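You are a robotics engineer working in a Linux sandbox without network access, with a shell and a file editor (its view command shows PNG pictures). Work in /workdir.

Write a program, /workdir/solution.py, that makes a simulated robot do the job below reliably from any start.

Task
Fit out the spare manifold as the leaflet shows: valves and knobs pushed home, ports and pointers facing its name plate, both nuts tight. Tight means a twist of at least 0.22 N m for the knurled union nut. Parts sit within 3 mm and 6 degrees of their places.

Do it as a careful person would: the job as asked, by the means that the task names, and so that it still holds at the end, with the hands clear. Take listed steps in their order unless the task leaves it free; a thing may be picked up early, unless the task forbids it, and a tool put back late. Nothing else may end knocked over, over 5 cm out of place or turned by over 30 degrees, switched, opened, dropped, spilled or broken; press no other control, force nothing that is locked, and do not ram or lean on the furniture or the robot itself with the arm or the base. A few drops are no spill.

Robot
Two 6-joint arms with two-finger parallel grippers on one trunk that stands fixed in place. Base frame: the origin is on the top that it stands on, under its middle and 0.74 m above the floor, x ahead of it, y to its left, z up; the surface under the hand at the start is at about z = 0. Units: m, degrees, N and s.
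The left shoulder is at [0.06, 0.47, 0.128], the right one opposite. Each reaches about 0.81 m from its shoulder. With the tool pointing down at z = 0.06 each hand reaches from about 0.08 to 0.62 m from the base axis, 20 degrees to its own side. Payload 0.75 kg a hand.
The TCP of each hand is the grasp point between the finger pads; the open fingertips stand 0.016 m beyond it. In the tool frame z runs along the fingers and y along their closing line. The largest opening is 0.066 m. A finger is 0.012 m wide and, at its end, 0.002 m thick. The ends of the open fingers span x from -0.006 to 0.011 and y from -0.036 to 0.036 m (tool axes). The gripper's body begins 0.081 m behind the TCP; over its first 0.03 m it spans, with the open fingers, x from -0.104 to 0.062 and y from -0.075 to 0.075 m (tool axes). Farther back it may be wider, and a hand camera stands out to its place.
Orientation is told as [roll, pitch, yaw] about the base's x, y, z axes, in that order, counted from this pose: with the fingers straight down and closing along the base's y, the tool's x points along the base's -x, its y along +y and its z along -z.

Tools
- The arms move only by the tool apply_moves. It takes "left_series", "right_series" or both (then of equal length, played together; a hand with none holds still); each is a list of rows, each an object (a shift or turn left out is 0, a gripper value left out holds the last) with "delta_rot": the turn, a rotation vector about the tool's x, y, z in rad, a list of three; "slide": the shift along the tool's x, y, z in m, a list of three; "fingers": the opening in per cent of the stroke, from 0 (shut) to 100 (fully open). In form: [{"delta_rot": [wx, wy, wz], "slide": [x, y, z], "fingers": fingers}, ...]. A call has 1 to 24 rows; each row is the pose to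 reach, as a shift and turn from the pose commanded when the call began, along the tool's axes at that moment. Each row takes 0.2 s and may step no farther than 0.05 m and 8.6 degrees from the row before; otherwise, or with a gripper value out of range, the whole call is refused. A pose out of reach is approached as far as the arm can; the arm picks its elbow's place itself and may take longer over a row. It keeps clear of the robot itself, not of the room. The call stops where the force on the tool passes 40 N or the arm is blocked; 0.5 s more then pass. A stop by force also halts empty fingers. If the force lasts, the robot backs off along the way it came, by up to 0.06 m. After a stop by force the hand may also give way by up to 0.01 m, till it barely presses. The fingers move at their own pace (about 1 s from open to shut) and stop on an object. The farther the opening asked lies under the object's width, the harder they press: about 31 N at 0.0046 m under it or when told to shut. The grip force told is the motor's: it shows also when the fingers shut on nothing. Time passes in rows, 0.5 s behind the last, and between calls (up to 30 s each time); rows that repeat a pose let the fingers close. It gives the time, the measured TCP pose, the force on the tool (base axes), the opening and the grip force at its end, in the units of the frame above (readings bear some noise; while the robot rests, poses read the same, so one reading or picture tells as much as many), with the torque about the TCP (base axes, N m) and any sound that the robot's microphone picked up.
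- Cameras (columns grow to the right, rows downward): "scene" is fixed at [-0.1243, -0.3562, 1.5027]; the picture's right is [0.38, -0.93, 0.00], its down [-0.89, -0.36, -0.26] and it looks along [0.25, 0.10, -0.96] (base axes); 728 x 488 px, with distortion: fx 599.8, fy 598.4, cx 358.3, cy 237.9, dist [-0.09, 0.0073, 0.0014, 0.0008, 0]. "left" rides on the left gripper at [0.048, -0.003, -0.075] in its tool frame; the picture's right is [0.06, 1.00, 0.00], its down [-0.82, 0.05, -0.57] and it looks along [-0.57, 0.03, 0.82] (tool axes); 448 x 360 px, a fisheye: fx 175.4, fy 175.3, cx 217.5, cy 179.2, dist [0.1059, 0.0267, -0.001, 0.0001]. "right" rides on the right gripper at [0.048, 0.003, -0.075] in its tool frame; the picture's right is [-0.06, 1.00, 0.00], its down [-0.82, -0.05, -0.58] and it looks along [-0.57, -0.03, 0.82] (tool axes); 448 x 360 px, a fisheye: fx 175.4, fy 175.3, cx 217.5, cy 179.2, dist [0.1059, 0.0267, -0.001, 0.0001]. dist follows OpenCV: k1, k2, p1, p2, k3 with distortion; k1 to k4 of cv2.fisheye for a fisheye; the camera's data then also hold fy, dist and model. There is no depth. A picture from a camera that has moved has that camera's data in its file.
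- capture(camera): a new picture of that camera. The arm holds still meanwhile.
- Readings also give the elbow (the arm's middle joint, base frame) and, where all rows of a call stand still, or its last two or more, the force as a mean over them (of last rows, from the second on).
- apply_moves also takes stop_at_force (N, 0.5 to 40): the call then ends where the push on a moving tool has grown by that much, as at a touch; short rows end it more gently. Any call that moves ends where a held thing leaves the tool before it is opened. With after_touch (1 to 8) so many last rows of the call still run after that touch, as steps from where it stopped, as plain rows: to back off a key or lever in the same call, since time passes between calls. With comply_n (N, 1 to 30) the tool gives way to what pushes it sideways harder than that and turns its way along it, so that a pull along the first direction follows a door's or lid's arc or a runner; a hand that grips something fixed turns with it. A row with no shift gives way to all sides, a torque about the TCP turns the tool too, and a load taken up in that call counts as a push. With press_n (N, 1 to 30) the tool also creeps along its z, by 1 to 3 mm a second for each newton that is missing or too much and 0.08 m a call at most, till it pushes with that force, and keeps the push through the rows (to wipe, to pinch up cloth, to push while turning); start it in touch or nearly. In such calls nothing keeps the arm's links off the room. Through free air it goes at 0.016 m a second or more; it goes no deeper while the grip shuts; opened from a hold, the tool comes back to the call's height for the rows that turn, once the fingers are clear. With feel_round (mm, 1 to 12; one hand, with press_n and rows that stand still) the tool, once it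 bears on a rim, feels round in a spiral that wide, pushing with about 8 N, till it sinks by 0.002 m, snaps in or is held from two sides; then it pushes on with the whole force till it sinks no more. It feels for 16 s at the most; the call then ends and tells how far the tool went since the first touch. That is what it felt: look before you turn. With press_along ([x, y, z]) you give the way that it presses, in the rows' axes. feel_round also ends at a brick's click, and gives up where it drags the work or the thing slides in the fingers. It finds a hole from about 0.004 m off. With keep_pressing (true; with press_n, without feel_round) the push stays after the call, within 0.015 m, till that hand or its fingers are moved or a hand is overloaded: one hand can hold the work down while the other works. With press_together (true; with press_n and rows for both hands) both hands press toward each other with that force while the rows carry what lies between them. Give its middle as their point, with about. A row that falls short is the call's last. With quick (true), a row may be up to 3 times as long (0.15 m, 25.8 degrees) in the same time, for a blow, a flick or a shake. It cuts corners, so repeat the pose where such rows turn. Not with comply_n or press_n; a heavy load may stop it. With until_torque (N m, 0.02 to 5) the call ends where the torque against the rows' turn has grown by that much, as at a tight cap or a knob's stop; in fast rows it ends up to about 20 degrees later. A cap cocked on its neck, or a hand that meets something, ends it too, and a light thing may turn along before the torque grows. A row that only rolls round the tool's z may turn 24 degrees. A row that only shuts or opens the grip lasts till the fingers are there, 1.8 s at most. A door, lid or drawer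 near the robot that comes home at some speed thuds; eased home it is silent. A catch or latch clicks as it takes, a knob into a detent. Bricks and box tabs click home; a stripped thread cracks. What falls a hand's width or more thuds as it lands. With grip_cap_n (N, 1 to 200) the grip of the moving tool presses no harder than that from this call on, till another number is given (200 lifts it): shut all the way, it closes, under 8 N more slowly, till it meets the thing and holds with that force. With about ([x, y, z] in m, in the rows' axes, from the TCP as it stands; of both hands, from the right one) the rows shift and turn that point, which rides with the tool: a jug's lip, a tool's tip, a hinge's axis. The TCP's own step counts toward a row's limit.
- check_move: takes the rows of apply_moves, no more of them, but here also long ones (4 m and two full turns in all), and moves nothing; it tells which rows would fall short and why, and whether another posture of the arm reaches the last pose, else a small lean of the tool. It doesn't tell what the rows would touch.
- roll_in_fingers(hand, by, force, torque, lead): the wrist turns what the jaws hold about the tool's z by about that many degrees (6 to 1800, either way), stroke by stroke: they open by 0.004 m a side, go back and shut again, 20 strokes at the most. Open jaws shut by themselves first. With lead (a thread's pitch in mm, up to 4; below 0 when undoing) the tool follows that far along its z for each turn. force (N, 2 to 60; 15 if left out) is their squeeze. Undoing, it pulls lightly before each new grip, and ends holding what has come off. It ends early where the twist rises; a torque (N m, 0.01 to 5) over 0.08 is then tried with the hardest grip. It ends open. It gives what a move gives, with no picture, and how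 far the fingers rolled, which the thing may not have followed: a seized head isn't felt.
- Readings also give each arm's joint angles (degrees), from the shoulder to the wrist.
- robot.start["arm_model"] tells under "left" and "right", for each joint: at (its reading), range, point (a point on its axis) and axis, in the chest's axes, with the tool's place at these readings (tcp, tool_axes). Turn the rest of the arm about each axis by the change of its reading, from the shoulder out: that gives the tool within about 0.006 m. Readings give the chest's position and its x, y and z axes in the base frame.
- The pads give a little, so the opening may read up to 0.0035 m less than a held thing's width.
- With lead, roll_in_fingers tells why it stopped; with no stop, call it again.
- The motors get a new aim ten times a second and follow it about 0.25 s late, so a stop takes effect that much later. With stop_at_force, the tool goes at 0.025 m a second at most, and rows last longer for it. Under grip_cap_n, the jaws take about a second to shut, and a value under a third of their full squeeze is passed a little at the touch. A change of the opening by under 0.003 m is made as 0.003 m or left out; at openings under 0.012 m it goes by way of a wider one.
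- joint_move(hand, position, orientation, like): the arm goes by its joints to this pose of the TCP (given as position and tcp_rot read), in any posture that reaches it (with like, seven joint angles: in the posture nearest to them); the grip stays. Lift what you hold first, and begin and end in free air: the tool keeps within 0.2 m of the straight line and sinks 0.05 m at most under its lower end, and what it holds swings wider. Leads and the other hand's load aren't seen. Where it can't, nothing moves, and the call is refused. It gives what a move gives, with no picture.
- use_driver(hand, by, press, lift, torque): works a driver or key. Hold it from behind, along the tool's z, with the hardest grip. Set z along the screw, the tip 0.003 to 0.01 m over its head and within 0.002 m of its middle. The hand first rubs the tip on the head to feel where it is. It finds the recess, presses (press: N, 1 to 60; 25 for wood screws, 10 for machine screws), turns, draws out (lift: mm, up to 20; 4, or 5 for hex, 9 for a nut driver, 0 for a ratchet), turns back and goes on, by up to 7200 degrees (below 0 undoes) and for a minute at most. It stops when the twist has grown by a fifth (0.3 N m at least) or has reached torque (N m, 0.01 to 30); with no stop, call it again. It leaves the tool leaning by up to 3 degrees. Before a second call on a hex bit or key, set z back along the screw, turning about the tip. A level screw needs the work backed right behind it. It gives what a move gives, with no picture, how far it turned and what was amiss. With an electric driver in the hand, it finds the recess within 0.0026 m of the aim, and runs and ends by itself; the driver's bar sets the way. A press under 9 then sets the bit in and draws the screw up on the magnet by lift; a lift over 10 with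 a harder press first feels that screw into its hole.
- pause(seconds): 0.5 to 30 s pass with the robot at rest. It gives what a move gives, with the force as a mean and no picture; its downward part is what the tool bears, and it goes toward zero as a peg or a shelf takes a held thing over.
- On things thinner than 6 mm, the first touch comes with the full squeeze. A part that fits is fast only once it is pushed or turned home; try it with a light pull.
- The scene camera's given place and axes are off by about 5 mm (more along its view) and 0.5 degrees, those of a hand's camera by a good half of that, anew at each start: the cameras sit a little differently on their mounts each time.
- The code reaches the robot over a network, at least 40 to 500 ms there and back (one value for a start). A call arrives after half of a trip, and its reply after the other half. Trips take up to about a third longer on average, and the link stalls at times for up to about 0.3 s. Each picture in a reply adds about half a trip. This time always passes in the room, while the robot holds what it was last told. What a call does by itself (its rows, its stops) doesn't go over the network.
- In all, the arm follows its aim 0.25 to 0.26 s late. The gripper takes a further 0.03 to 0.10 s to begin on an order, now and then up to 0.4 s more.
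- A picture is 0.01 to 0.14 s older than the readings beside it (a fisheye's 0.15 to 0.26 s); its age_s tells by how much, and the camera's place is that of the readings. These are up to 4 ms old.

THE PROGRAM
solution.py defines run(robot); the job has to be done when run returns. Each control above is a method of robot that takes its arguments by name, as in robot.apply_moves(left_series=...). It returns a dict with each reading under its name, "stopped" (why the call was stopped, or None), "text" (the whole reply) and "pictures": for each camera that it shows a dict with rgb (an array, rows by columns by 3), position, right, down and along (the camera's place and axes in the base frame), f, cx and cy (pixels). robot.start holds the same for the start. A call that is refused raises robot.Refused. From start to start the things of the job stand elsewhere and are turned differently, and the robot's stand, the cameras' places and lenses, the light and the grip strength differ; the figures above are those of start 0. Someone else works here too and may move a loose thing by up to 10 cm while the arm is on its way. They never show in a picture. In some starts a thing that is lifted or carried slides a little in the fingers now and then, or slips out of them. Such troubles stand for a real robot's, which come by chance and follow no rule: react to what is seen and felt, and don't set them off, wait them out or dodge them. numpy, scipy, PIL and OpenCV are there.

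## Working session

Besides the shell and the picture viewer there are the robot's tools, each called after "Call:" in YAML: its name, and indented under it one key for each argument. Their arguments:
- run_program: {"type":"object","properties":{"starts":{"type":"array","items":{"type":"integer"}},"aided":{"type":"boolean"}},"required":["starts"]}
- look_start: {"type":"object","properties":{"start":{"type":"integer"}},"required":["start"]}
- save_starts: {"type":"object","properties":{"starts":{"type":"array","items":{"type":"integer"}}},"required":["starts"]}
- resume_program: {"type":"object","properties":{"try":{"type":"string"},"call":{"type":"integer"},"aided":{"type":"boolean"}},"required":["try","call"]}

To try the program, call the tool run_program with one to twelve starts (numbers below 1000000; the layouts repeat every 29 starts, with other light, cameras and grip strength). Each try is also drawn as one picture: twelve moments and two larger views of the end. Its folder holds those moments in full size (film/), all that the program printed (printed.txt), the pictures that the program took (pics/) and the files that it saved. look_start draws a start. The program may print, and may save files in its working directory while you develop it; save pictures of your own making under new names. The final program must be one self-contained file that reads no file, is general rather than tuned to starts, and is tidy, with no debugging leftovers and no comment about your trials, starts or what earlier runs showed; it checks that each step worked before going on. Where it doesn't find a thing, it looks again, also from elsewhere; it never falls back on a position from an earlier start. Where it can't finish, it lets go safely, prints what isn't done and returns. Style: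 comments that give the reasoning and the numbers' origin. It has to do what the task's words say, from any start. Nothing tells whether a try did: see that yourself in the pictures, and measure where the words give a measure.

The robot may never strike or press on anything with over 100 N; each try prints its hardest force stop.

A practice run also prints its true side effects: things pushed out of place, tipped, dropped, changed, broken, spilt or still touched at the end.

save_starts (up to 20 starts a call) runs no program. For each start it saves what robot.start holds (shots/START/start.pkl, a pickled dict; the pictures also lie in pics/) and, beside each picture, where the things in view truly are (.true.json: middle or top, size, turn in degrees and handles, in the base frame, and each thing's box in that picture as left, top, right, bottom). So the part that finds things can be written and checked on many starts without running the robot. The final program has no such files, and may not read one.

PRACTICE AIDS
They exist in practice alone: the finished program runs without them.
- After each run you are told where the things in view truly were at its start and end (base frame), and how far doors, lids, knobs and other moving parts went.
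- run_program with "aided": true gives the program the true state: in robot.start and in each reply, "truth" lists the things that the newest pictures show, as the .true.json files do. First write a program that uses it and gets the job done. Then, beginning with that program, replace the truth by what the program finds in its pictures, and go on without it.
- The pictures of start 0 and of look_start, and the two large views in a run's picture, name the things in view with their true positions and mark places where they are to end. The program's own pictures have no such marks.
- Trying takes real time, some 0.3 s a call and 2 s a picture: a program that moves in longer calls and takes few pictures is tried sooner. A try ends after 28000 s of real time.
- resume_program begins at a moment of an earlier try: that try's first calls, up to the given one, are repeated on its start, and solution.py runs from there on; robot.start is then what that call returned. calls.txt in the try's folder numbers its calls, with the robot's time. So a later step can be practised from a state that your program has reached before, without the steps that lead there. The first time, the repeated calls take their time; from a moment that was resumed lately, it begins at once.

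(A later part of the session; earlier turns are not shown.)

```bash
cd /workdir; cat src/g_find.py
```

```text
# ---------------------------------------------------------------------------------------------
# Finding loose parts: guesses from a map of the bench, then a fit of each guess to the pictures.
# ---------------------------------------------------------------------------------------------

COUNTS = {'valve': 4, 'nut': 2, 'knob': 4, 'plug': 1, 'ring': 2, 'nipple': 1}
SURE = {'valve': 0.5, 'nut': 0.42, 'knob': 0.33, 'plug': 0.48, 'ring': 0.42, 'nipple': 0.51}
CELL = 2 * MM                                  # of the map
LEVELS = (12 * MM, 40 * MM)                    # the middles of lying parts, and of standing or raised ones


def grounded(part):
    """The part's pose with its middle over the origin and its lowest point on the bench."""
    return shift(*-part.middle[:2], -apply(part.pose, part.shape.marks[:, :3])[:, 2].min()) @ part.pose


def resting(kind, tilt, roll):
    """An upright knob rests on its head, with its stem in a hole."""
    T = grounded(Thing(kind, SHAPES[kind], pitch(tilt * DEG) @ yaw(roll * DEG)))
    return shift(z=-STEM_LENGTH * MM * (kind == 'knob' and not tilt)) @ T


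# The ways in which each part can rest: its axis' tilt and its roll about that axis, in degrees,
# and what it costs to put it down so, since it might roll or topple.
RESTS = {kind: [(resting(kind, tilt, roll), cost) for tilt, roll, cost in ways] for kind, ways in {
    'ring': [(0, 0, 0)], 'plug': [(0, 0, 0), (101, 0, 1.5)], 'nipple': [(0, 0, 0), (101, 0, 1.5)],
    'nut': [(0, 0, 0), (90, 0, 3), (180, 0, np.inf)],
    'valve': [(90, 90, 0), (90, -90, 0), (0, 0, np.inf), (180, 0, np.inf)],
    'knob': [(90, 62, 0), (90, -62, 0), (90, 180, np.inf), (180, 0, np.inf), (0, 0, np.inf)]}.items()}


def is_round(kind):
    return kind not in ('valve', 'knob')


@functools.cache
def templates(kind):
    """For each rest and every 15 degrees: the pose, and for each paint a kernel that matches it on the map."""
    shape = SHAPES[kind]
    half = int(norm(shape.bounds[1]) / CELL) + 4
    cells = np.dstack([*np.mgrid[-half:half + 1, -half:half + 1] * CELL, np.zeros((2 * half + 1,) * 2)])
    made = []
    for rest, _ in RESTS[kind]:
        eye = apply(inv(rest), EZ)
        seen = shape.paints_seen(eye, unit(apply(inv(rest), cells.reshape(-1, 3)) - eye)).reshape(cells.shape[:2])
        kernels = {}
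        for paint in set(seen[seen > STEEL]) or {STEEL}:
            inside = (seen == paint).astype(np.float32)
            around = cv2.dilate(inside, cv2.getStructuringElement(cv2.MORPH_ELLIPSE, (9, 9)))
            around -= cv2.dilate(inside, np.ones((3, 3)))
            # The knob's small pointer shows less surely than its body.
            weight = 1 if kind != 'knob' else 0.35 if paint == RED else 0.65
            kernels[paint] = weight * (inside / inside.sum() - around / around.sum())
        for degrees in range(0, 1 if is_round(kind) and abs(rest[2, 2]) > 0.99 else 360, 15):
            M = cv2.getRotationMatrix2D((half, half), degrees, 1)
            made.append((yaw(degrees * DEG) @ rest, {paint: cv2.warpAffine(k, M, k.shape) for paint, k in kernels.items()}))
    return made


def open_to_level(view, level, things):
    """1 for the pixels whose rays come down to that level unhindered."""
    rows, columns = view.clear.shape
    uv = np.dstack(np.meshgrid(np.arange(1.5, columns, 4), np.arange(1.5, rows, 4)))
    rays = view.rays(uv.reshape(-1, 2))
    depths = first_hits([*things, *view.arms], view.eye, rays, 2 * MM)
    free = view.eye[2] + np.minimum(depths, 9) * rays[:, 2] < level
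    return view.clear * cv2.resize(free.reshape(uv.shape[:2]).astype(np.uint8), (columns, rows), interpolation=cv2.INTER_NEAREST)


def widened(mask, cells):
    return cv2.dilate(mask.astype(np.uint8), cv2.getStructuringElement(cv2.MORPH_ELLIPSE, (2 * cells + 1,) * 2)) > 0


class BenchMap:
    """The paints of several views, laid onto one level; the layer for steel holds fine contrast."""

    def __init__(self, views, low, high, level, things):
        x, y = np.meshgrid(*(np.arange(a, b, CELL) for a, b in zip(low, high)), indexing='ij')
        self.points = np.dstack([x, y, np.full(x.shape, level)]).astype(np.float32)
        self.paints, self.seen = np.zeros((5, *x.shape), np.float32), np.zeros(x.shape, np.float32)
        for view in views:
            sight = self.points - view.eye.astype(np.float32)
            squares = np.einsum('ijk,ijk->ij', sight, sight)
            steep = np.nonzero((sight[..., 2] ** 2 > 0.3 * squares) & (sight @ view.pose[:3, 2] > 0))
            uv = view.project(self.points[steep])
            # Near and steep views count most; the latter show a tall thing where it stands.
            weight = sample(open_to_level(view, level, things), uv, cv2.INTER_NEAREST) * (sight[steep][:, 2] ** 2 / squares[steep]) ** 3
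            weight *= (view.focal[0] / 500) ** 2 / squares[steep]
            gx, gy, gain = view.slopes()
            contrast = np.sqrt((gx * gx + gy * gy) @ np.full(3, 1 / 3, np.float32)) * gain
            steel = ramp(contrast, 3, 10) * cv2.erode(view.paints[STEEL], np.ones((5, 5)))
            for layer, image in zip(self.paints, (steel, *view.paints[1:])):
                layer[steep] += weight * sample(image, uv) / 255
            self.seen[steep] += weight
        self.paints /= self.seen + 0.01
        # The outlines of the known things have contrast too; the manifold's plate has lettering, and is dark itself.
        outlines = self.cells(np.vstack([apply(thing.pose, thing.shape.marks[:, :3]) for thing in things if thing.kind == 'board']
                                        + [np.zeros((0, 3))]))
        plate = (abs(x) < 0.047) & (abs(y) < 0.198)
        self.paints[STEEL, widened(outlines, 3) | widened(self.seen < 0.01, 5) | widened(plate, 2)] = 0
        self.paints[DARK, plate] *= level > LEVELS[0]
        self.taken = np.zeros(x.shape, bool)
        for thing in things:
            if thing.kind in SHAPES:
                self.erase(thing)

    def cells(self, points):
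        """A mask of the cells under these points."""
        edges = (np.arange(n + 1) * CELL + low - CELL / 2 for n, low in zip(self.seen.shape, self.points[0, 0]))
        return np.histogram2d(points[:, 0], points[:, 1], list(edges))[0] > 0

    def erase(self, part):
        covered = widened(self.cells(part.skin), 3)
        self.taken |= covered
        self.paints[STEEL, widened(covered, 3)] = 0
        for paint in set(part.shape.skin[:, 3].astype(int)):
            self.paints[paint, covered] = 0

    def guesses(self, kinds):
        """The places that look most like one of those parts, one by one; for each, a few unlike poses."""
        made = [(kind, *template) for kind in kinds for template in templates(kind)]
        scores = [sum(cv2.filter2D(self.paints[paint], -1, kernel) for paint, kernel in kernels.items()).astype(np.float16)
                  for _, _, kernels in made]
        best = np.zeros(self.seen.shape, np.float32)
        for score in scores:
            np.maximum(best, score, out=best)
        while (best := best * ~self.taken).max() > 0.1:          # parts score from 0.15 on
            i, j = np.unravel_index(best.argmax(), best.shape)
            near = np.s_[max(i - 4, 0):i + 5, max(j - 4, 0):j + 5]
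            found = []
            for k in np.argsort([-score[near].max() for score in scores]):
                kind, T = made[k][0], shift(*self.points[near].reshape(-1, 3)[scores[k][near].argmax(), :2]) @ made[k][1]
                axes, like = [2] if is_round(kind) else [0, 2], [guess.pose for guess in found if guess.kind == kind]
                # A standing part is always worth a try: seen from the side, it is smeared on the map.
                if (len(like) < 4 or abs(T[2, 2]) > 0.99 and is_round(kind)) and all(
                        angle_between(T[:3, axes].T, other[:3, axes].T).max() > 35 * DEG for other in like):
                    found.append(Thing(kind, SHAPES[kind], T))
            yield found
            cv2.circle(best, (int(j), int(i)), 14 if 'valve' in kinds else 10, 0, -1)


def visible(view, part, others):
    """The share of the part that nothing hides from the view."""
    points = part.skin[::5]
    shown = view.shows(view.project(points)) & ((points - view.eye) @ view.pose[:3, 2] > 0)
    return np.mean(shown & ~hidden([*others, *view.arms], view.eye, points)) if shown.any() else 0.0


def sharpest(views, part, others, count=3):
    """The views that show the part largest and most of it."""
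    sizes = [view.focal[0] / norm(part.middle - view.eye) for view in views]
    rated = [(size * visible(view, part, others) ** 2, view) for size, view in zip(sizes, views) if size > 350]
    rated.sort(key=lambda pair: -pair[0])
    return [view for rating, view in rated[:count] if rating > max(150, 0.4 * rated[0][0])]


def colour_match(view, part, others):
    """How well the paints in and round the part's outline agree with the picture (0 to 1)."""
    corners = view.project(part.skin)
    low, high = corners.min(0) - 5, corners.max(0) + 5
    step = max(1.0, (high - low).max() / 40)
    uv = np.dstack(np.meshgrid(*(np.arange(a, b, step) for a, b in zip(low, high))))
    rays = view.rays(uv.reshape(-1, 2))
    seen = part.shape.paints_seen(apply(inv(part.pose), view.eye), rays @ part.pose[:3, :3]).reshape(uv.shape[:2])
    depths = first_hits([*others, *view.arms], view.eye, rays, MM).reshape(seen.shape)
    usable = view.shows(uv) & (depths > norm(part.middle - view.eye))
    # Beside the part, a paint may as well belong to a neighbour.
    beside = cv2.dilate((seen >= 0).astype(np.uint8), np.ones((7, 7))) > 0
    beside &= (seen >= 0) | (view.eye[2] + np.minimum(depths, 9) * rays[:, 2].reshape(seen.shape) < 0)
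    agree, total = 0.0, 1e-6
    for paint in set(seen[seen > STEEL]) or {STEEL}:
        shown, meant = view.paint_at(paint, uv), seen == paint
        area = usable & (meant if paint == STEEL else beside)
        # A ring's steel middle is all that tells it from a plug's flange.
        bare = 1 - ramp(shown[area & (seen == STEEL) & ~meant].sum() / ((area & (seen == STEEL)).sum() + 1), 0.4, 0.9)
        agree, total = agree + bare * shown[area & meant].sum(), total + np.maximum(shown, meant)[area].sum()
    return agree / total


def rated(views, part, others):
    """The fitted part with its quality: how well both its edges and its paints match the views."""
    part.quality = part.share * np.mean([colour_match(view, part, others) for view in views] or [0])
    return part


def refit(views, part, others, mm, degrees, reaches=(6, 3, 2)):
    """The part fitted to the views, from a pose that is known so well."""
    rolled = np.diag(spread_of(0, (0, 0, 15 * (part.kind == 'knob'))) ** 2)
    stiffness = np.linalg.inv(np.linalg.inv(loosely(part, mm, degrees)) + rolled)
    part = rated(views, fit(views, part, stiffness, reaches, others), others)
    if part.kind == 'ring' and part.pose[2, 2] < 0:            # both its sides are alike
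        part.pose = part.pose @ pitch(np.pi)
    return part


def floors(part, things):
    """The heights of the bench, board or block under points all over the part."""
    heights = np.arange(0, 0.032, 0.5 * MM)
    solid = gaps(part.skin[::4, None] * (1, 1, 0) + heights[:, None] * EZ, [t for t in things if t.kind not in SHAPES]) < 0
    return np.where(solid[:, -1], 0, (solid * heights).max(1))


def at_rest(part, things):
    """The part in the nearest of its rests, on the bench or on the board or block that lies under most of it."""
    up = part.pose[2, :3]
    rests = np.array([rest for rest, _ in RESTS[part.kind]])
    # A knob lies at any roll at which its pointer keeps off the bench.
    if is_round(part.kind) or part.kind == 'knob' and up[0] > -0.45:
        rests = rests @ yaw(heading(rests[:, 2]) - heading(up))
    rest = rests[np.argmax(rests[:, 2, :3] @ up)]
    rested = part.at(pose(part.pose[:3, :3] @ swing(rest[2, :3], up), rest[2, 3] * EZ))
    rested.pose[:2, 3] = (part.middle - rested.middle)[:2]
    rested.pose[2, 3] += np.median(floors(rested, things))
    return rested


def bedded(part, eye, things):
    """The part's pose, moved along the sight from that eye till it neither floats nor is sunk into what it lies on.
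    A sight tells the distance to some 5 mm; more than 8 mm is no error, as with a knob's stem in a hole."""
    sunk, floats = floors(part, things).min() - part.skin[:, 2].min(), gaps(part.skin, things).min()
    rise, sight = sunk * (0 < sunk < 8 * MM) - floats * (0 < floats < 8 * MM), eye - part.middle
    return shift(*sight * rise / sight[2]) @ part.pose


def sureness(part):
    """1 for a fit that is just good enough to be trusted."""
    return part.quality / SURE[part.kind]


def shaken(views, guess, others):
    """Fits that begin well away from the guess."""
    tries = sweep(views, guess, shift(*guess.middle), spread_of((7, 7, 3), 16), others, 2000) if views else []
    return [refit(views, part, others, 4, 10, (4, 3, 2)) for part in tries[:3]]


def recognise(views, guesses, others, earlier=None):
    """The best fit of the guesses, which all lie at one place, and of an earlier fit."""
    guesses = [at_rest(guess, others) for guess in guesses + [earlier] * bool(earlier)]
    views = sharpest(views, earlier or guesses[0], others)
    fitted = []

    def add_resting(part):
        fitted.append(refit(views, at_rest(part, others), others, (5, 5, 1), (2, 2, 12)))

    def add_leaning(part):
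        """Only a part that touches something, or was put so, can be out of its rests; such a fit has to be clearly the better one."""
        if part is earlier or gaps(part.skin, others, bench=False).min() < 4 * MM:
            fitted.append(refit(views, part, others, 4, 10))
            fitted[-1].quality *= 0.95

    def best():
        return max(fitted, key=lambda part: sureness(part) * possible(part, others))

    for guess in guesses:
        add_resting(guess)
    for part in [best()] + [earlier] * bool(earlier):
        add_leaning(part)
    for guess in [None, *guesses, None]:
        if 0.3 < sureness(best()) < 1.05:
            for part in shaken(views, guess or best(), others):
                add_resting(part)
                add_leaning(part)
    if best().kind == 'nut':                   # only the size of the hole tells its ends apart
        over = best().at(best().pose @ shift(z=2 * SHAPES['nut'].bounds[0][2]) @ pitch(np.pi))
        add_resting(over)
        add_leaning(over)
    return best()


def on_bench(part):
    """The middle of a valve that stands on the block is 68 mm up; that of a seated ring, 92 mm."""
    return part.middle[2] < 0.075


def has_gone(views, part, others):
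    """Whether a part on the bench is missing from views that are near enough and would show it whole."""
    views = [view for view in views if norm(part.middle - view.eye) < 0.35 and visible(view, part, others) > 0.9]
    views = sharpest(views, part, others)
    return on_bench(part) and bool(views) and sureness(refit(views, part, others, 3, 5)) < 0.45


def possible(part, others):
    """Whether the part, as fitted, keeps out of the bench and the others; a knob's stem may stand in a hole."""
    if not on_bench(part):                     # on the manifold, unlike parts go into and over each other
        return all(norm(other.middle - part.middle) > 0.02 for other in others if other.kind == part.kind)
    if gaps(part.middle, [other for other in others if other.kind in SHAPES], bench=False) < 0:
        return False
    solid = part.shape.skin[:, 2] >= 0 if part.kind == 'knob' else slice(None)
    depths = np.minimum(gaps(part.skin, others, bench=False), part.skin[:, 2] + 2 * MM)[solid]
    return np.mean(depths < -2 * MM) < 0.12
```

```bash
cd /workdir; cat > /tmp/tile.py <<'E'
import sys,glob,os,cv2,numpy as np
run,a,b=sys.argv[1],int(sys.argv[2]),int(sys.argv[3]); cols=int(sys.argv[4])
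fs=sorted([f for f in glob.glob('/workdir/runs/%s/pics/*.png'%run) if a<=int(os.path.basename(f).split('_')[0])<=b and 'scene' not in f],key=lambda f:int(os.path.basename(f).split('_')[0]))[:24]
ims=[cv2.putText(cv2.imread(f),os.path.basename(f)[:-4],(3,14),0,.5,(0,0,255),1,cv2.LINE_AA) for f in fs]
while len(ims)%cols: ims.append(np.zeros_like(ims[0]))
cv2.imwrite('/tmp/a.png',np.vstack([np.hstack(ims[i:i+cols]) for i in range(0,len(ims),cols)]))
E
cp /tmp/tile.py dev/tile.py; python dev/tile.py 041_start406 743 780 4
```

```text
(no output)
```

View /tmp/a.png

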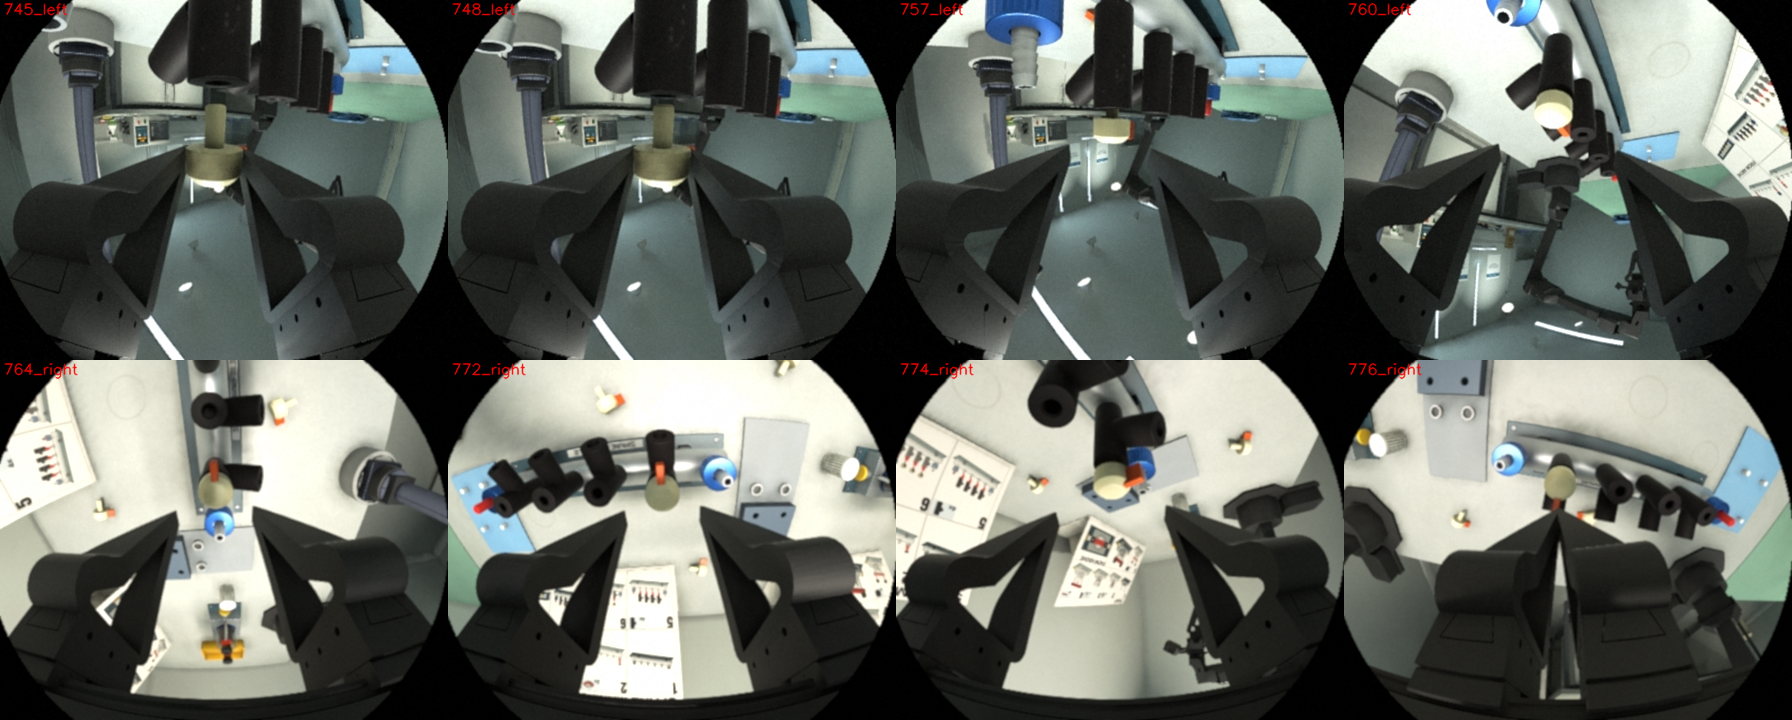

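```bash
cd /workdir; ls runs/041_start406/pics/*.png | xargs -n1 basename | sort -n | awk -F_ '$1>776' | tr '\n' ' ' | cut -c1-1500; python dev/tile.py 041_start406 785 835 4
```

```text
784_right.png 787_right.png 790_right.png 795_left.png 797_left.png 800_left.png 802_left.png 804_left.png 806_left.png 808_left.png 811_left.png 814_left.png 816_left.png 818_left.png 820_left.png 822_left.png 824_left.png 826_left.png 828_left.png 830_left.png 833_left.png 835_left.png 837_left.png 839_left.png 841_left.png 843_left.png 845_left.png 847_left.png 849_left.png 851_left.png 853_left.png 855_left.png 857_left.png 859_left.png 861_left.png 864_left.png 866_left.png 868_left.png 871_left.png 873_left.png 875_left.png 877_left.png 879_left.png 881_left.png 883_left.png 885_left.png 891_left.png 894_left.png 897_left.png 906_left.png 908_left.png 913_right.png 923_right.png 925_right.png 927_right.png 935_right.png 938_right.png 941_right.png 943_right.png 950_right.png 955_right.png 963_right.png 966_right.png 971_right.png 975_right.png 978_right.png 984_right.png 986_right.png 988_right.png 994_right.png 997_right.png 999_right.png 1004_left.png 1007_right.png 1014_right.png 1016_right.png 1023_right.png 1025_right.png 1030_right.png 1033_right.png 1036_right.png 1042_right.png 1044_right.png 1046_right.png 1053_right.png 1056_right.png 1059_right.png 1064_right.png 1065_right.png 1069_right.png 1070_right.png 1073_right.png 1074_right.png 1077_right.png 1080_right.png 1083_right.png 1084_right.png 1087_right.png 1088_right.png 1091_right.png 1092_right.png 1094_right.png 
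```

View /tmp/a.png

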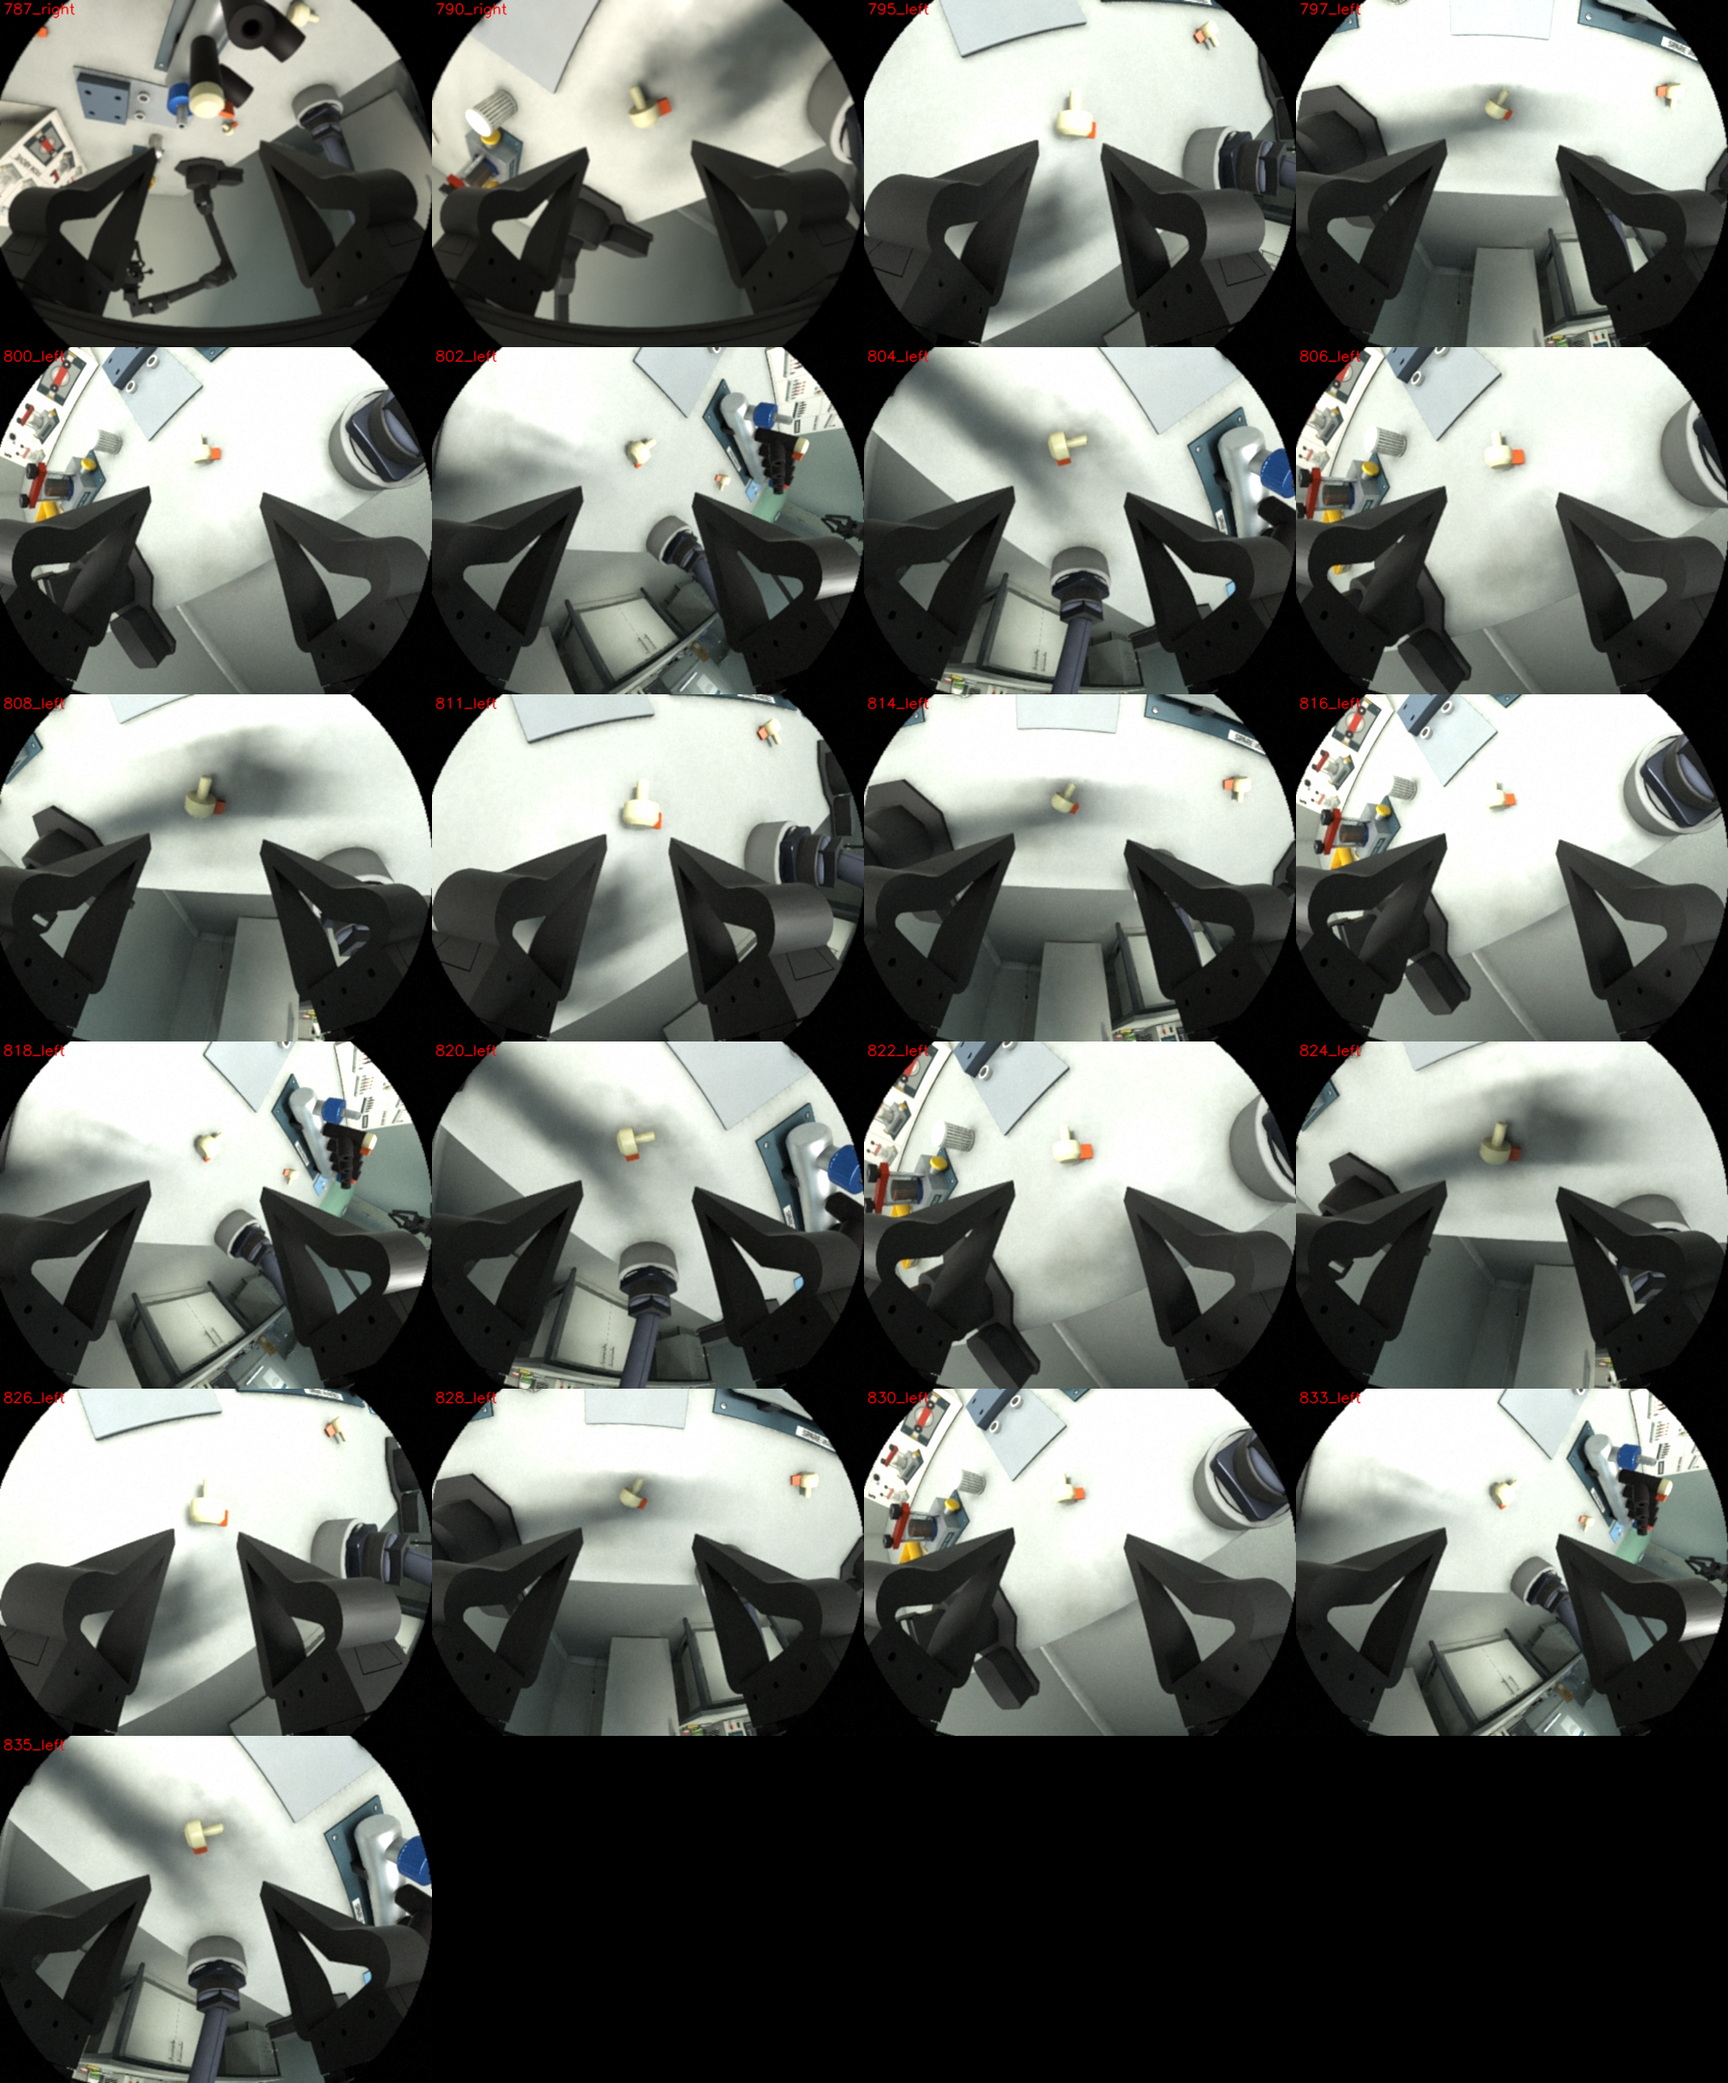

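```bash
cd /workdir; cat src/d_view.py; cat src/f_room.py | sed -n 1,137p
```

```text
# ---------------------------------------------------------------------------------------------
# Pictures, and fitting a shape's edges to them.
# ---------------------------------------------------------------------------------------------

class View:
    """One picture with its lens. pose is the camera's: x right, y down, z along the view."""

    def __init__(self, picture):
        self.rgb = picture['rgb']
        u, _, v = np.linalg.svd(np.array([picture['right'], picture['down'], picture['along']], float).T)
        self.pose = pose(u @ v, picture['position'])
        self.focal = np.array([picture['f'], picture['fy']], np.float32)
        self.centre = np.array([picture['cx'], picture['cy']], np.float32)
        self.dist = [float(k) for k in picture['dist']]
        self.fisheye = picture['model'] == 'fisheye'
        self.arms = []                                           # the arms as they stood in it
        self.clear = np.zeros(self.rgb.shape[:2], np.uint8)      # 1 where the room can be seen
        self.clear[3:-3, 3:-3] = 1
        if self.fisheye:                                         # black beyond 228 px from the middle
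            rows, columns = np.indices(self.clear.shape)
            self.clear[np.hypot(columns - self.centre[0], rows - self.centre[1]) > 218] = 0

    @property
    def eye(self):
        return self.pose[:3, 3]

    def pixels(self, X):
        """Where points given in the camera's axes show."""
        x, y, z, k = X[..., 0], X[..., 1], X[..., 2], self.dist
        if self.fisheye:
            r = np.maximum(np.sqrt(x * x + y * y), 1e-9)
            t = np.arctan2(r, z)
            s = t * t
            scale = t * (1 + s * (k[0] + s * (k[1] + s * (k[2] + s * k[3])))) / r
            a, b = x * scale, y * scale
        else:
            x, y = x / z, y / z
            s = x * x + y * y
            scale = 1 + s * (k[0] + s * (k[1] + s * k[4]))
            a = x * scale + 2 * k[2] * x * y + k[3] * (s + 2 * x * x)
            b = y * scale + 2 * k[3] * x * y + k[2] * (s + 2 * y * y)
        return np.stack([a, b], -1) * self.focal + self.centre

    def project(self, points):
        return self.pixels(apply(inv(self.pose), points))

    def rays(self, uv):
        """The directions, in the room, in which these pixels look."""
        m = (np.asarray(uv, float) - self.centre) / self.focal
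        if self.fisheye:
            r = np.maximum(norm(m), 1e-9)[..., None]
            t = np.linspace(0, 1.5, 300)
            t = np.interp(r, t * np.polyval([*self.dist[3::-1], 1], t * t), t)
            X = np.concatenate([m / r * np.sin(t), np.cos(t)], -1)
        else:
            X = np.concatenate([m, np.ones_like(m[..., :1])], -1)
            for _ in range(6):
                X[..., :2] += m - (self.pixels(X) - self.centre) / self.focal
        return unit(X) @ self.pose[:3, :3].T

    def shows(self, uv):
        return sample(self.clear, uv, cv2.INTER_NEAREST) > 0

    @functools.lru_cache(maxsize=6)
    def slopes(self):
        """The slopes of the light across and down, and the gain that turns them into grey levels.
        The lens blurs light, not grey levels, so only the squared picture is steepest at an edge's true place."""
        light = cv2.GaussianBlur(np.square(self.rgb, dtype=np.float32), (0, 0), 0.6)
        gain = 0.5 / np.sqrt(light @ np.full(3, 1 / 3, np.float32) + 100)
        return cv2.Scharr(light, -1, 1, 0, scale=1 / 32), cv2.Scharr(light, -1, 0, 1, scale=1 / 32), gain

    def tones(self):
        """Logarithms of red over green, blue over green and brightness, counted from the grey bench."""
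        r, g, b = cv2.split(np.log(cv2.GaussianBlur(self.rgb.astype(np.float32), (0, 0), 0.5) + 6))
        bright = (self.clear > 0) & (g >= np.percentile(g[self.clear > 0][::7], 40))
        # The colour casts stay within these bounds; the blue board and the green table don't.
        grey = bright & (abs(b - r) < 0.27) & (r + b - 2 * g > -0.2)
        return [tone - np.median(tone[grey if grey.any() else bright][::7]) for tone in (r - g, b - g, g)]

    def paints(self):
        """For each paint and pixel, how well the two agree (0 to 255); steel has no colour of its own."""
        red, blue, light = self.tones()
        is_red = ramp(red, 0.15, 0.35) * ramp(blue + 1.3 * red, -0.2, 0)
        is_blue = ramp(blue - red, 0.55, 0.75)
        is_cream = ramp(-blue, 0.06, 0.13) * ramp(blue, -0.7, -0.5) * ramp(red, -0.1, -0.04) * (1 - is_red)
        is_dark = ramp(-light, 0.7, 1.1) * ramp(abs(blue - red), 0.35, 0.2)
        layers = [is_dark, is_red, is_blue, is_cream]
        return (255 * np.array([1 - np.max(layers, 0), *layers])).astype(np.uint8)

    def paint_at(self, paint, uv):
        return sample(self.paints[paint], uv) / np.float32(255)


def sample(image, uv, how=cv2.INTER_LINEAR):
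    """The image's values at an array of pixel places of any shape; 0 outside."""
    flat = np.asarray(uv, np.float32).reshape(-1, 2)
    padded = np.zeros((len(flat) // 256 + 1, 256, 2), np.float32)
    padded.reshape(-1, 2)[:len(flat)] = flat.clip(-9, 9999)
    values = cv2.remap(image, padded, None, how).reshape(-1, *image.shape[2:])
    return values[:len(flat)].reshape(np.shape(uv)[:-1] + image.shape[2:])


class Edges:
    """The edges of a thing that a view should show, and the image edges near each."""

    def __init__(self, view, thing, others=(), gap=2.0):
        self.view, self.to_camera = view, inv(view.pose) @ thing.pose
        P, tangents, outward, paint = thing.shape.edges(inv(self.to_camera)[:3, 3])
        uv, in_room = view.pixels(apply(self.to_camera, P)), apply(thing.pose, P)
        keep = np.flatnonzero(view.shows(uv))
        keep = keep[~hidden([thing], view.eye, in_room[keep], -0.25 * MM)]
        keep = keep[np.unique(np.floor(uv[keep] / gap) @ [1, 4096], return_index=True)[1]]
        keep = keep[~hidden([*others, *view.arms], view.eye, in_room[keep], 1.2 * MM)]
        self.points, self.paint, self.uv = P[keep], paint[keep].astype(int), uv[keep]
        self.outline = np.any(outward[keep] != 0, 1)
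        # How each point's pixel moves with the point, along the thing's three axes.
        moved = view.pixels(apply(self.to_camera, self.points[:, None] + 1e-5 * np.eye(3)))
        motion = (moved - self.uv[:, None]) / 1e-5
        self.normals = unit(np.einsum('ni,nij->nj', tangents[keep], motion))[:, ::-1] * [1, -1]
        across = np.einsum('nij,nj->ni', motion, self.normals)
        side = np.where(np.sum(across * outward[keep], 1) < 0, -1, 1)[:, None]
        self.normals *= side
        self.jacobian = np.c_[across, np.cross(self.points, across)] * side    # px across the edge for a unit step

    def search(self, reach, count=4):
        """The strongest image edges within reach across each edge: offsets (px) and strengths (0 to 1)."""
        offsets = np.arange(-reach - 0.5, reach + 0.75, 0.5)
        uv = self.uv[:, None] + offsets[:, None] * self.normals[:, None]
        gx, gy, gain = (sample(image, uv, cv2.INTER_CUBIC) for image in self.view.slopes())
        across = np.sum((gx * self.normals[:, :1, None] + gy * self.normals[:, 1:, None]) ** 2, -1) / 3
        aligned = across / (np.sum(gx * gx + gy * gy, -1) / 3 + 1e-6)
        g = np.sqrt(across)
        before, here, after = g[:, :-2], g[:, 1:-1], g[:, 2:]
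        # Grain makes slopes of 1 to 2 grey levels a pixel; from 10 on an edge counts nearly in full.
        contrast = (here * gain[:, 1:-1]) ** 2
        strength = contrast / (contrast + 5.0 ** 2) * aligned[:, 1:-1] ** 3
        strength *= (here >= before) & (here > after) & self.view.shows(uv[:, 1:-1])
        places = offsets[1:-1] + 0.25 * (before - after) / np.minimum(before - 2 * here + after, -1e-6)
        best = np.argsort(-strength, 1)[:, :count]
        strength = np.take_along_axis(strength, best, 1)
        return np.where(strength > 0, np.take_along_axis(places, best, 1), 0), strength

    def by_colour(self, offsets):
        """Rates image edges: a painted part's outline has that paint inside, and less of it outside."""
        weights = np.ones(offsets.shape)
        for paint in set(self.paint[self.outline]) - {STEEL}:
            these = self.outline & (self.paint == paint)
            uv, normals = self.uv[these, None], self.normals[these, None]
            inside, outside = (self.view.paint_at(paint, uv + (offsets[these, :, None] + px) * normals) for px in (-1.7, 2.2))
            weights[these] = 0.1 + 0.9 * ramp(inside - outside, 0, 0.4)
        return weights


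EDGE_NOISE = 1.2   # px; some 0.3 px at each point, but neighbours err alike


def fit(views, thing, stiffness, reaches=(8, 4, 2), others=(), prior=None):
    """A copy of the thing, moved till its edges lie on those of the pictures.

    stiffness is the information matrix of the pose prior (the thing's if left out), in its own axes.
    The copy tells the count of its edge points, the share of them that found an edge, and the pictures' information matrix.
    """
    prior = thing.pose if prior is None else prior
    thing = thing.at(thing.pose)
    for reach in reaches:
        thing.count, thing.share, thing.information, gathered = 0, 0.0, np.zeros((6, 6)), []
        for view in views:
            edges = Edges(view, thing, others, gap=2.0 if reach < 5 else 3.0)
            if len(edges.points) >= 8:
                offsets, strength = edges.search(reach)
                if thing.kind in SHAPES:
                    strength *= edges.by_colour(offsets)
                gathered.append((edges.jacobian, offsets, strength))
        if not gathered:
            break
        J, offsets, strength = (np.concatenate(arrays) for arrays in zip(*gathered))
        pull, step = stiffness @ step_between(thing.pose, prior), np.zeros(6)
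        # Each point is drawn to the image edges near it, within a window that narrows as the pose settles.
        for sigma in np.geomspace(reach / 2, max(0.5, reach / 5), 8):
            likely = strength * np.exp(-0.5 * ((offsets - (J @ step)[:, None]) / sigma) ** 2)
            total = likely.sum(1)
            found, sure = (likely * offsets).sum(1) / (total + 1e-12), total / (total + 0.12)
            weight = sure / max(EDGE_NOISE, sigma) ** 2
            thing.information = J.T @ (J * weight[:, None])
            step = np.linalg.solve(thing.information + stiffness, J.T @ (weight * found) + pull)
        thing.pose, thing.count, thing.share = nudged(thing.pose, step), len(sure), sure.mean()
    return thing


@functools.lru_cache(maxsize=3)
def edge_maps(view):
    """For eight directions, how near each pixel is to an edge across that direction."""
    gx, gy, gain = view.slopes()
    xx, xy, yy = ((a * b) @ np.full(3, 1 / 3, np.float32) * gain ** 2 for a, b in ((gx, gx), (gx, gy), (gy, gy)))
    maps = []
    for phi in np.arange(8) * np.pi / 8:
        c, s = np.float32(np.cos(phi)), np.float32(np.sin(phi))
        across = c * c * xx + 2 * c * s * xy + s * s * yy
        strength = across / (across + 6.0 ** 2) * np.square(np.square(across / (xx + yy + 1e-6))) * view.clear
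        maps.append(cv2.GaussianBlur(cv2.dilate(strength, np.ones((3, 3))), (0, 0), 2))
    return np.array(maps)


def sweep(views, thing, pivot, spread, others=(), count=3000):
    """Copies of the thing worth fitting, best first: it is tried at random steps of that spread in the axes of pivot."""
    prepared = []
    for view in views:
        edges = Edges(view, thing, others, gap=7.0)
        bins = np.round(heading(edges.normals) * 8 / np.pi).astype(int) % 8
        # Long parallel edges would outvote the few that fix the place along them.
        weight = (np.bincount(bins, minlength=8)[bins] + 10.0) ** -0.5
        prepared.append((view, apply(inv(pivot) @ thing.pose, edges.points), bins, weight, edge_maps(view)))

    def rate(steps):
        poses = pose(about(2, steps[:, 5]) @ about(1, steps[:, 4]) @ about(0, steps[:, 3]), steps[:, :3])
        score = 0
        for view, points, bins, weight, maps in prepared:
            T = (inv(view.pose) @ pivot @ poses).astype(np.float32)
            uv = view.pixels(points.astype(np.float32) @ T[:, :3, :3].transpose(0, 2, 1) + T[:, None, :3, 3])
            uv = np.round(uv.clip(0, np.float32(maps.shape[:0:-1]) - 1)).astype(int)
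            score = score + maps[bins, uv[..., 1], uv[..., 0]] @ weight
        return score, poses

    random = np.random.default_rng(0)
    steps = random.normal(size=(count, 6)) * spread
    steps = steps[np.argsort(-np.concatenate([rate(some)[0] for some in np.array_split(steps, count // 500)]))[:8]]
    for scale in (0.25, 0.12, 0.06):
        tries = steps[:, None] + random.normal(size=(len(steps), 60, 6)) * spread * scale
        tries[:, 0] = steps
        steps = tries[np.arange(len(steps)), rate(tries.reshape(-1, 6))[0].reshape(len(steps), -1).argmax(1)]
    scores, poses = rate(steps)
    return [thing.at(pivot @ T @ inv(pivot) @ thing.pose) for T in poses[np.argsort(-scores)]]


def best_of(fitted):
    return max(fitted, key=lambda thing: thing.share)


def loosely(thing, mm, degrees):
    """The information matrix for a thing whose middle and turn are known so well in the room's axes."""
    return known_to(mm, degrees, shift(*-thing.middle) @ thing.pose)
# ---------------------------------------------------------------------------------------------
# The room: what stands where, ways through it, and places to look from.
# ---------------------------------------------------------------------------------------------

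class Trouble(Exception):
    """A step did not work out; the job goes on from what can then be seen."""


# Where a hand may go first, and come from last, on its way: outward from the shoulder, to its left, and up.
# The low ones bring a load out from under the side ports of the fitted valves.
DETOURS = [(0, 0, 0.04), (-0.01, 0, 0.08), (-0.03, 0, 0.13), (-0.07, 0, 0.18), (-0.13, 0, 0.22), (0.08, 0, 0.15), (-0.1, 0, 0.08),
           *((out, side * way, up) for out, side, up in ((-0.06, 0.13, 0.17), (0.03, 0.13, 0.17), (0, 0.08, 0.03), (-0.06, 0.06, 0.02))
             for way in (-1, 1))]


def raised(q, detour):
    """The joint angles with the hand so displaced, as far as their ranges allow."""
    return np.clip(inverse(shift(*about(2, q[0]) @ detour) @ forward(q)), LOWEST, HIGHEST)


def as_load(part):
    return None if part is None else np.c_[part.skin, np.full(len(part.skin), MM)]


# Directions for the tool to look in: every 45 degrees about its z, at slants up to 54 degrees.
OUTLOOKS = np.array([yaw(towards) @ pitch(np.pi - slant * DEG) @ yaw(spin)
                     for slant in (0, 18, 36, 54) for towards in np.arange(12 if slant else 1) * 30 * DEG
                     for spin in np.arange(8) * 45 * DEG])
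SIGHT = unit(np.array([-0.2, 0, 1]))           # in tool axes, a line from the camera that passes clear of the fingertips


class Room:
    """Both arms and all that stands on the bench. One arm works at a time, while the other is parked."""

    def __init__(self, robot):
        self.link = Link(robot)
        self.arms = [Arm(self.link, name) for name in ('left', 'right')]
        self.fixed, self.parts = [], []          # the manifold, the scenery and the robot's stand; the job's parts
        self.working = None                      # the arm that isn't parked
        self.lost = []                           # missing parts as last seen; they may yet be there, so the arms keep clear
        self.fallen = None                       # a part that has slipped out, where it was last held
        self.searches = 0                        # how often the bench has been gone over for what is missing now
        self.random = np.random.default_rng(0)

    def things(self, *without):
        return [thing for thing in self.fixed + self.parts if thing not in without]

    def forget(self, part):
        self.parts.remove(part)
        self.lost.append(part)

    def other(self, arm):
        return self.arms[arm is self.arms[0]]

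    def park(self, arm):
        self.travel(arm, inverse(PARKED))
        self.working = None

    def route(self, arm, goal, width):
        """Joint angles to go through to the goal: straight there, or with either end raised first."""
        things = self.things() + self.lost + [self.other(arm).body(with_hand=True)]
        load = as_load(arm.load)
        ends = np.array([arm.q, goal])
        places, room = forward(ends)[:, :3, 3], arm.room_at(ends, width, things, load)

        @functools.cache
        def spare(a, b):
            """The least that a leg leaves beyond the 12 mm wanted; near its ends less will do."""
            q = between(np.array(a), np.array(b), 0.012, 4 * DEG)
            away = norm(forward(q)[:, None, :3, 3] - places)
            wanted = np.minimum((room - 0.3 * abs(room) - MM + 0.15 * away).min(1), 0.012)
            return (arm.room_at(q, width, things, load) - wanted).min()

        starts, goals = ([tuple(q)] + [tuple(raised(q, detour)) for detour in DETOURS] for q in ends)
        ways = [(starts[0], a, b, goals[0]) for a in starts for b in goals]
        ways.sort(key=lambda way: (abs(np.diff(way, axis=0)) @ [0.3, 1, 1, 0.1, 0.1, 0.05]).sum())
        for least in (0, -0.006):
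            for way in ways:
                if all(spare(way[i], way[i + 1]) >= least for i in (0, 2, 1)):
                    return [np.array(q) for before, q in zip(way, way[1:]) if q != before]
        raise Trouble(f'the {arm.name} arm finds no way')

    def travel(self, arm, goal, width=None, rest=0):
        """Take the arm to these joint angles; each leg is a call of its own, so that no corner is cut."""
        if self.working not in (None, arm):
            self.park(self.working)
        self.working = arm
        width = None if arm.load else width
        legs = self.route(arm, goal, max(arm.width, width or 0))
        for q in legs:
            if arm.swing_to(q, width=width, rest=rest if q is legs[-1] else 0):
                raise Trouble(f'the {arm.name} arm was stopped on its way')

    def viewpoint(self, arm, point, distance, unlike=(), slant=0.0):
        """Joint angles for a free sight of the point, near that slant and from another side than the views in unlike."""
        sights = OUTLOOKS[:, :3, :3] @ SIGHT
        eyes = point - distance * sights
        tools = pose(p=eyes) @ OUTLOOKS @ shift(*-arm.mount[:3, 3])
        q = arm.solve(tools)
        cost = strain(q) + 2 * abs(angle_between(sights, -EZ) - slant) + 0.25 * abs(q - arm.q).max(1)
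        cost[tools[:, 2, 3] < 0.07] = np.inf     # stay above all that may lie there unseen
        for view in unlike:
            cost += 3 * ramp(angle_between(sights, point - view.eye), 40 * DEG, 10 * DEG)
        things = self.things() + self.lost + [self.other(arm).body(with_hand=True)] * (self.working in (None, arm))
        # What lies at the point itself doesn't count as hiding it.
        screens = [thing for thing in self.things() if thing.kind != 'unexplored' and norm(thing.middle - point) > 0.02]
        order = np.argsort(cost)[:min(np.isfinite(cost).sum(), 96)]
        for some in np.array_split(order, len(order) // 12 + 1):
            for i in some[arm.room_at(q[some], FULL_OPENING, things, as_load(arm.load)) > 0.012]:
                if not hidden(screens, eyes[i], point[None] - 0.02 * sights[i], 4 * MM)[0]:
                    return q[i], cost[i]
        return None, np.inf

    def look(self, arm):
        """A picture from the hand; where the manifold shows in it, that corrects the arm's calibration."""
        view = arm.look()
        view.arms.append(self.other(arm).body(with_hand=True))
        others = self.parts + ([arm.load.at(arm.tool @ arm.load.pose)] if arm.load else [])
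        if len(Edges(view, MANIFOLD, others, gap=7.0).points) < 30:
            return view
        # Till it is calibrated, the camera may be off by 6 degrees, or 20 px.
        tries = sweep([view], MANIFOLD, view.pose, spread_of(8, 3.5))[:3] if len(arm.sightings) < 4 else [MANIFOLD]
        seen = best_of(fit([view], guess, known_to(20, 6), (6, 3, 2), others) for guess in tries)
        if seen.share > 0.45:
            arm.calibrate(view, seen)
            arm.local = inv(fit([view], MANIFOLD, known_to(0.8, 0.25, inv(view.pose)), (3, 2), others).pose)
            view.pose = arm.local @ view.pose
        return view

    def look_at(self, point, distance, arms=None, unlike=(), slant=0.0):
        """A picture of the point from whichever of the arms has the best sight of it; None if none has any."""
        options = [(arm, *self.viewpoint(arm, point, distance, unlike, slant)) for arm in arms or self.arms]
        arm, q, _ = min(options, key=lambda option: option[2] + 0.7 * (option[0] is not self.working))
        if q is None:
            return None
        self.travel(arm, q, FULL_OPENING, rest=1)
        return self.look(arm)
```

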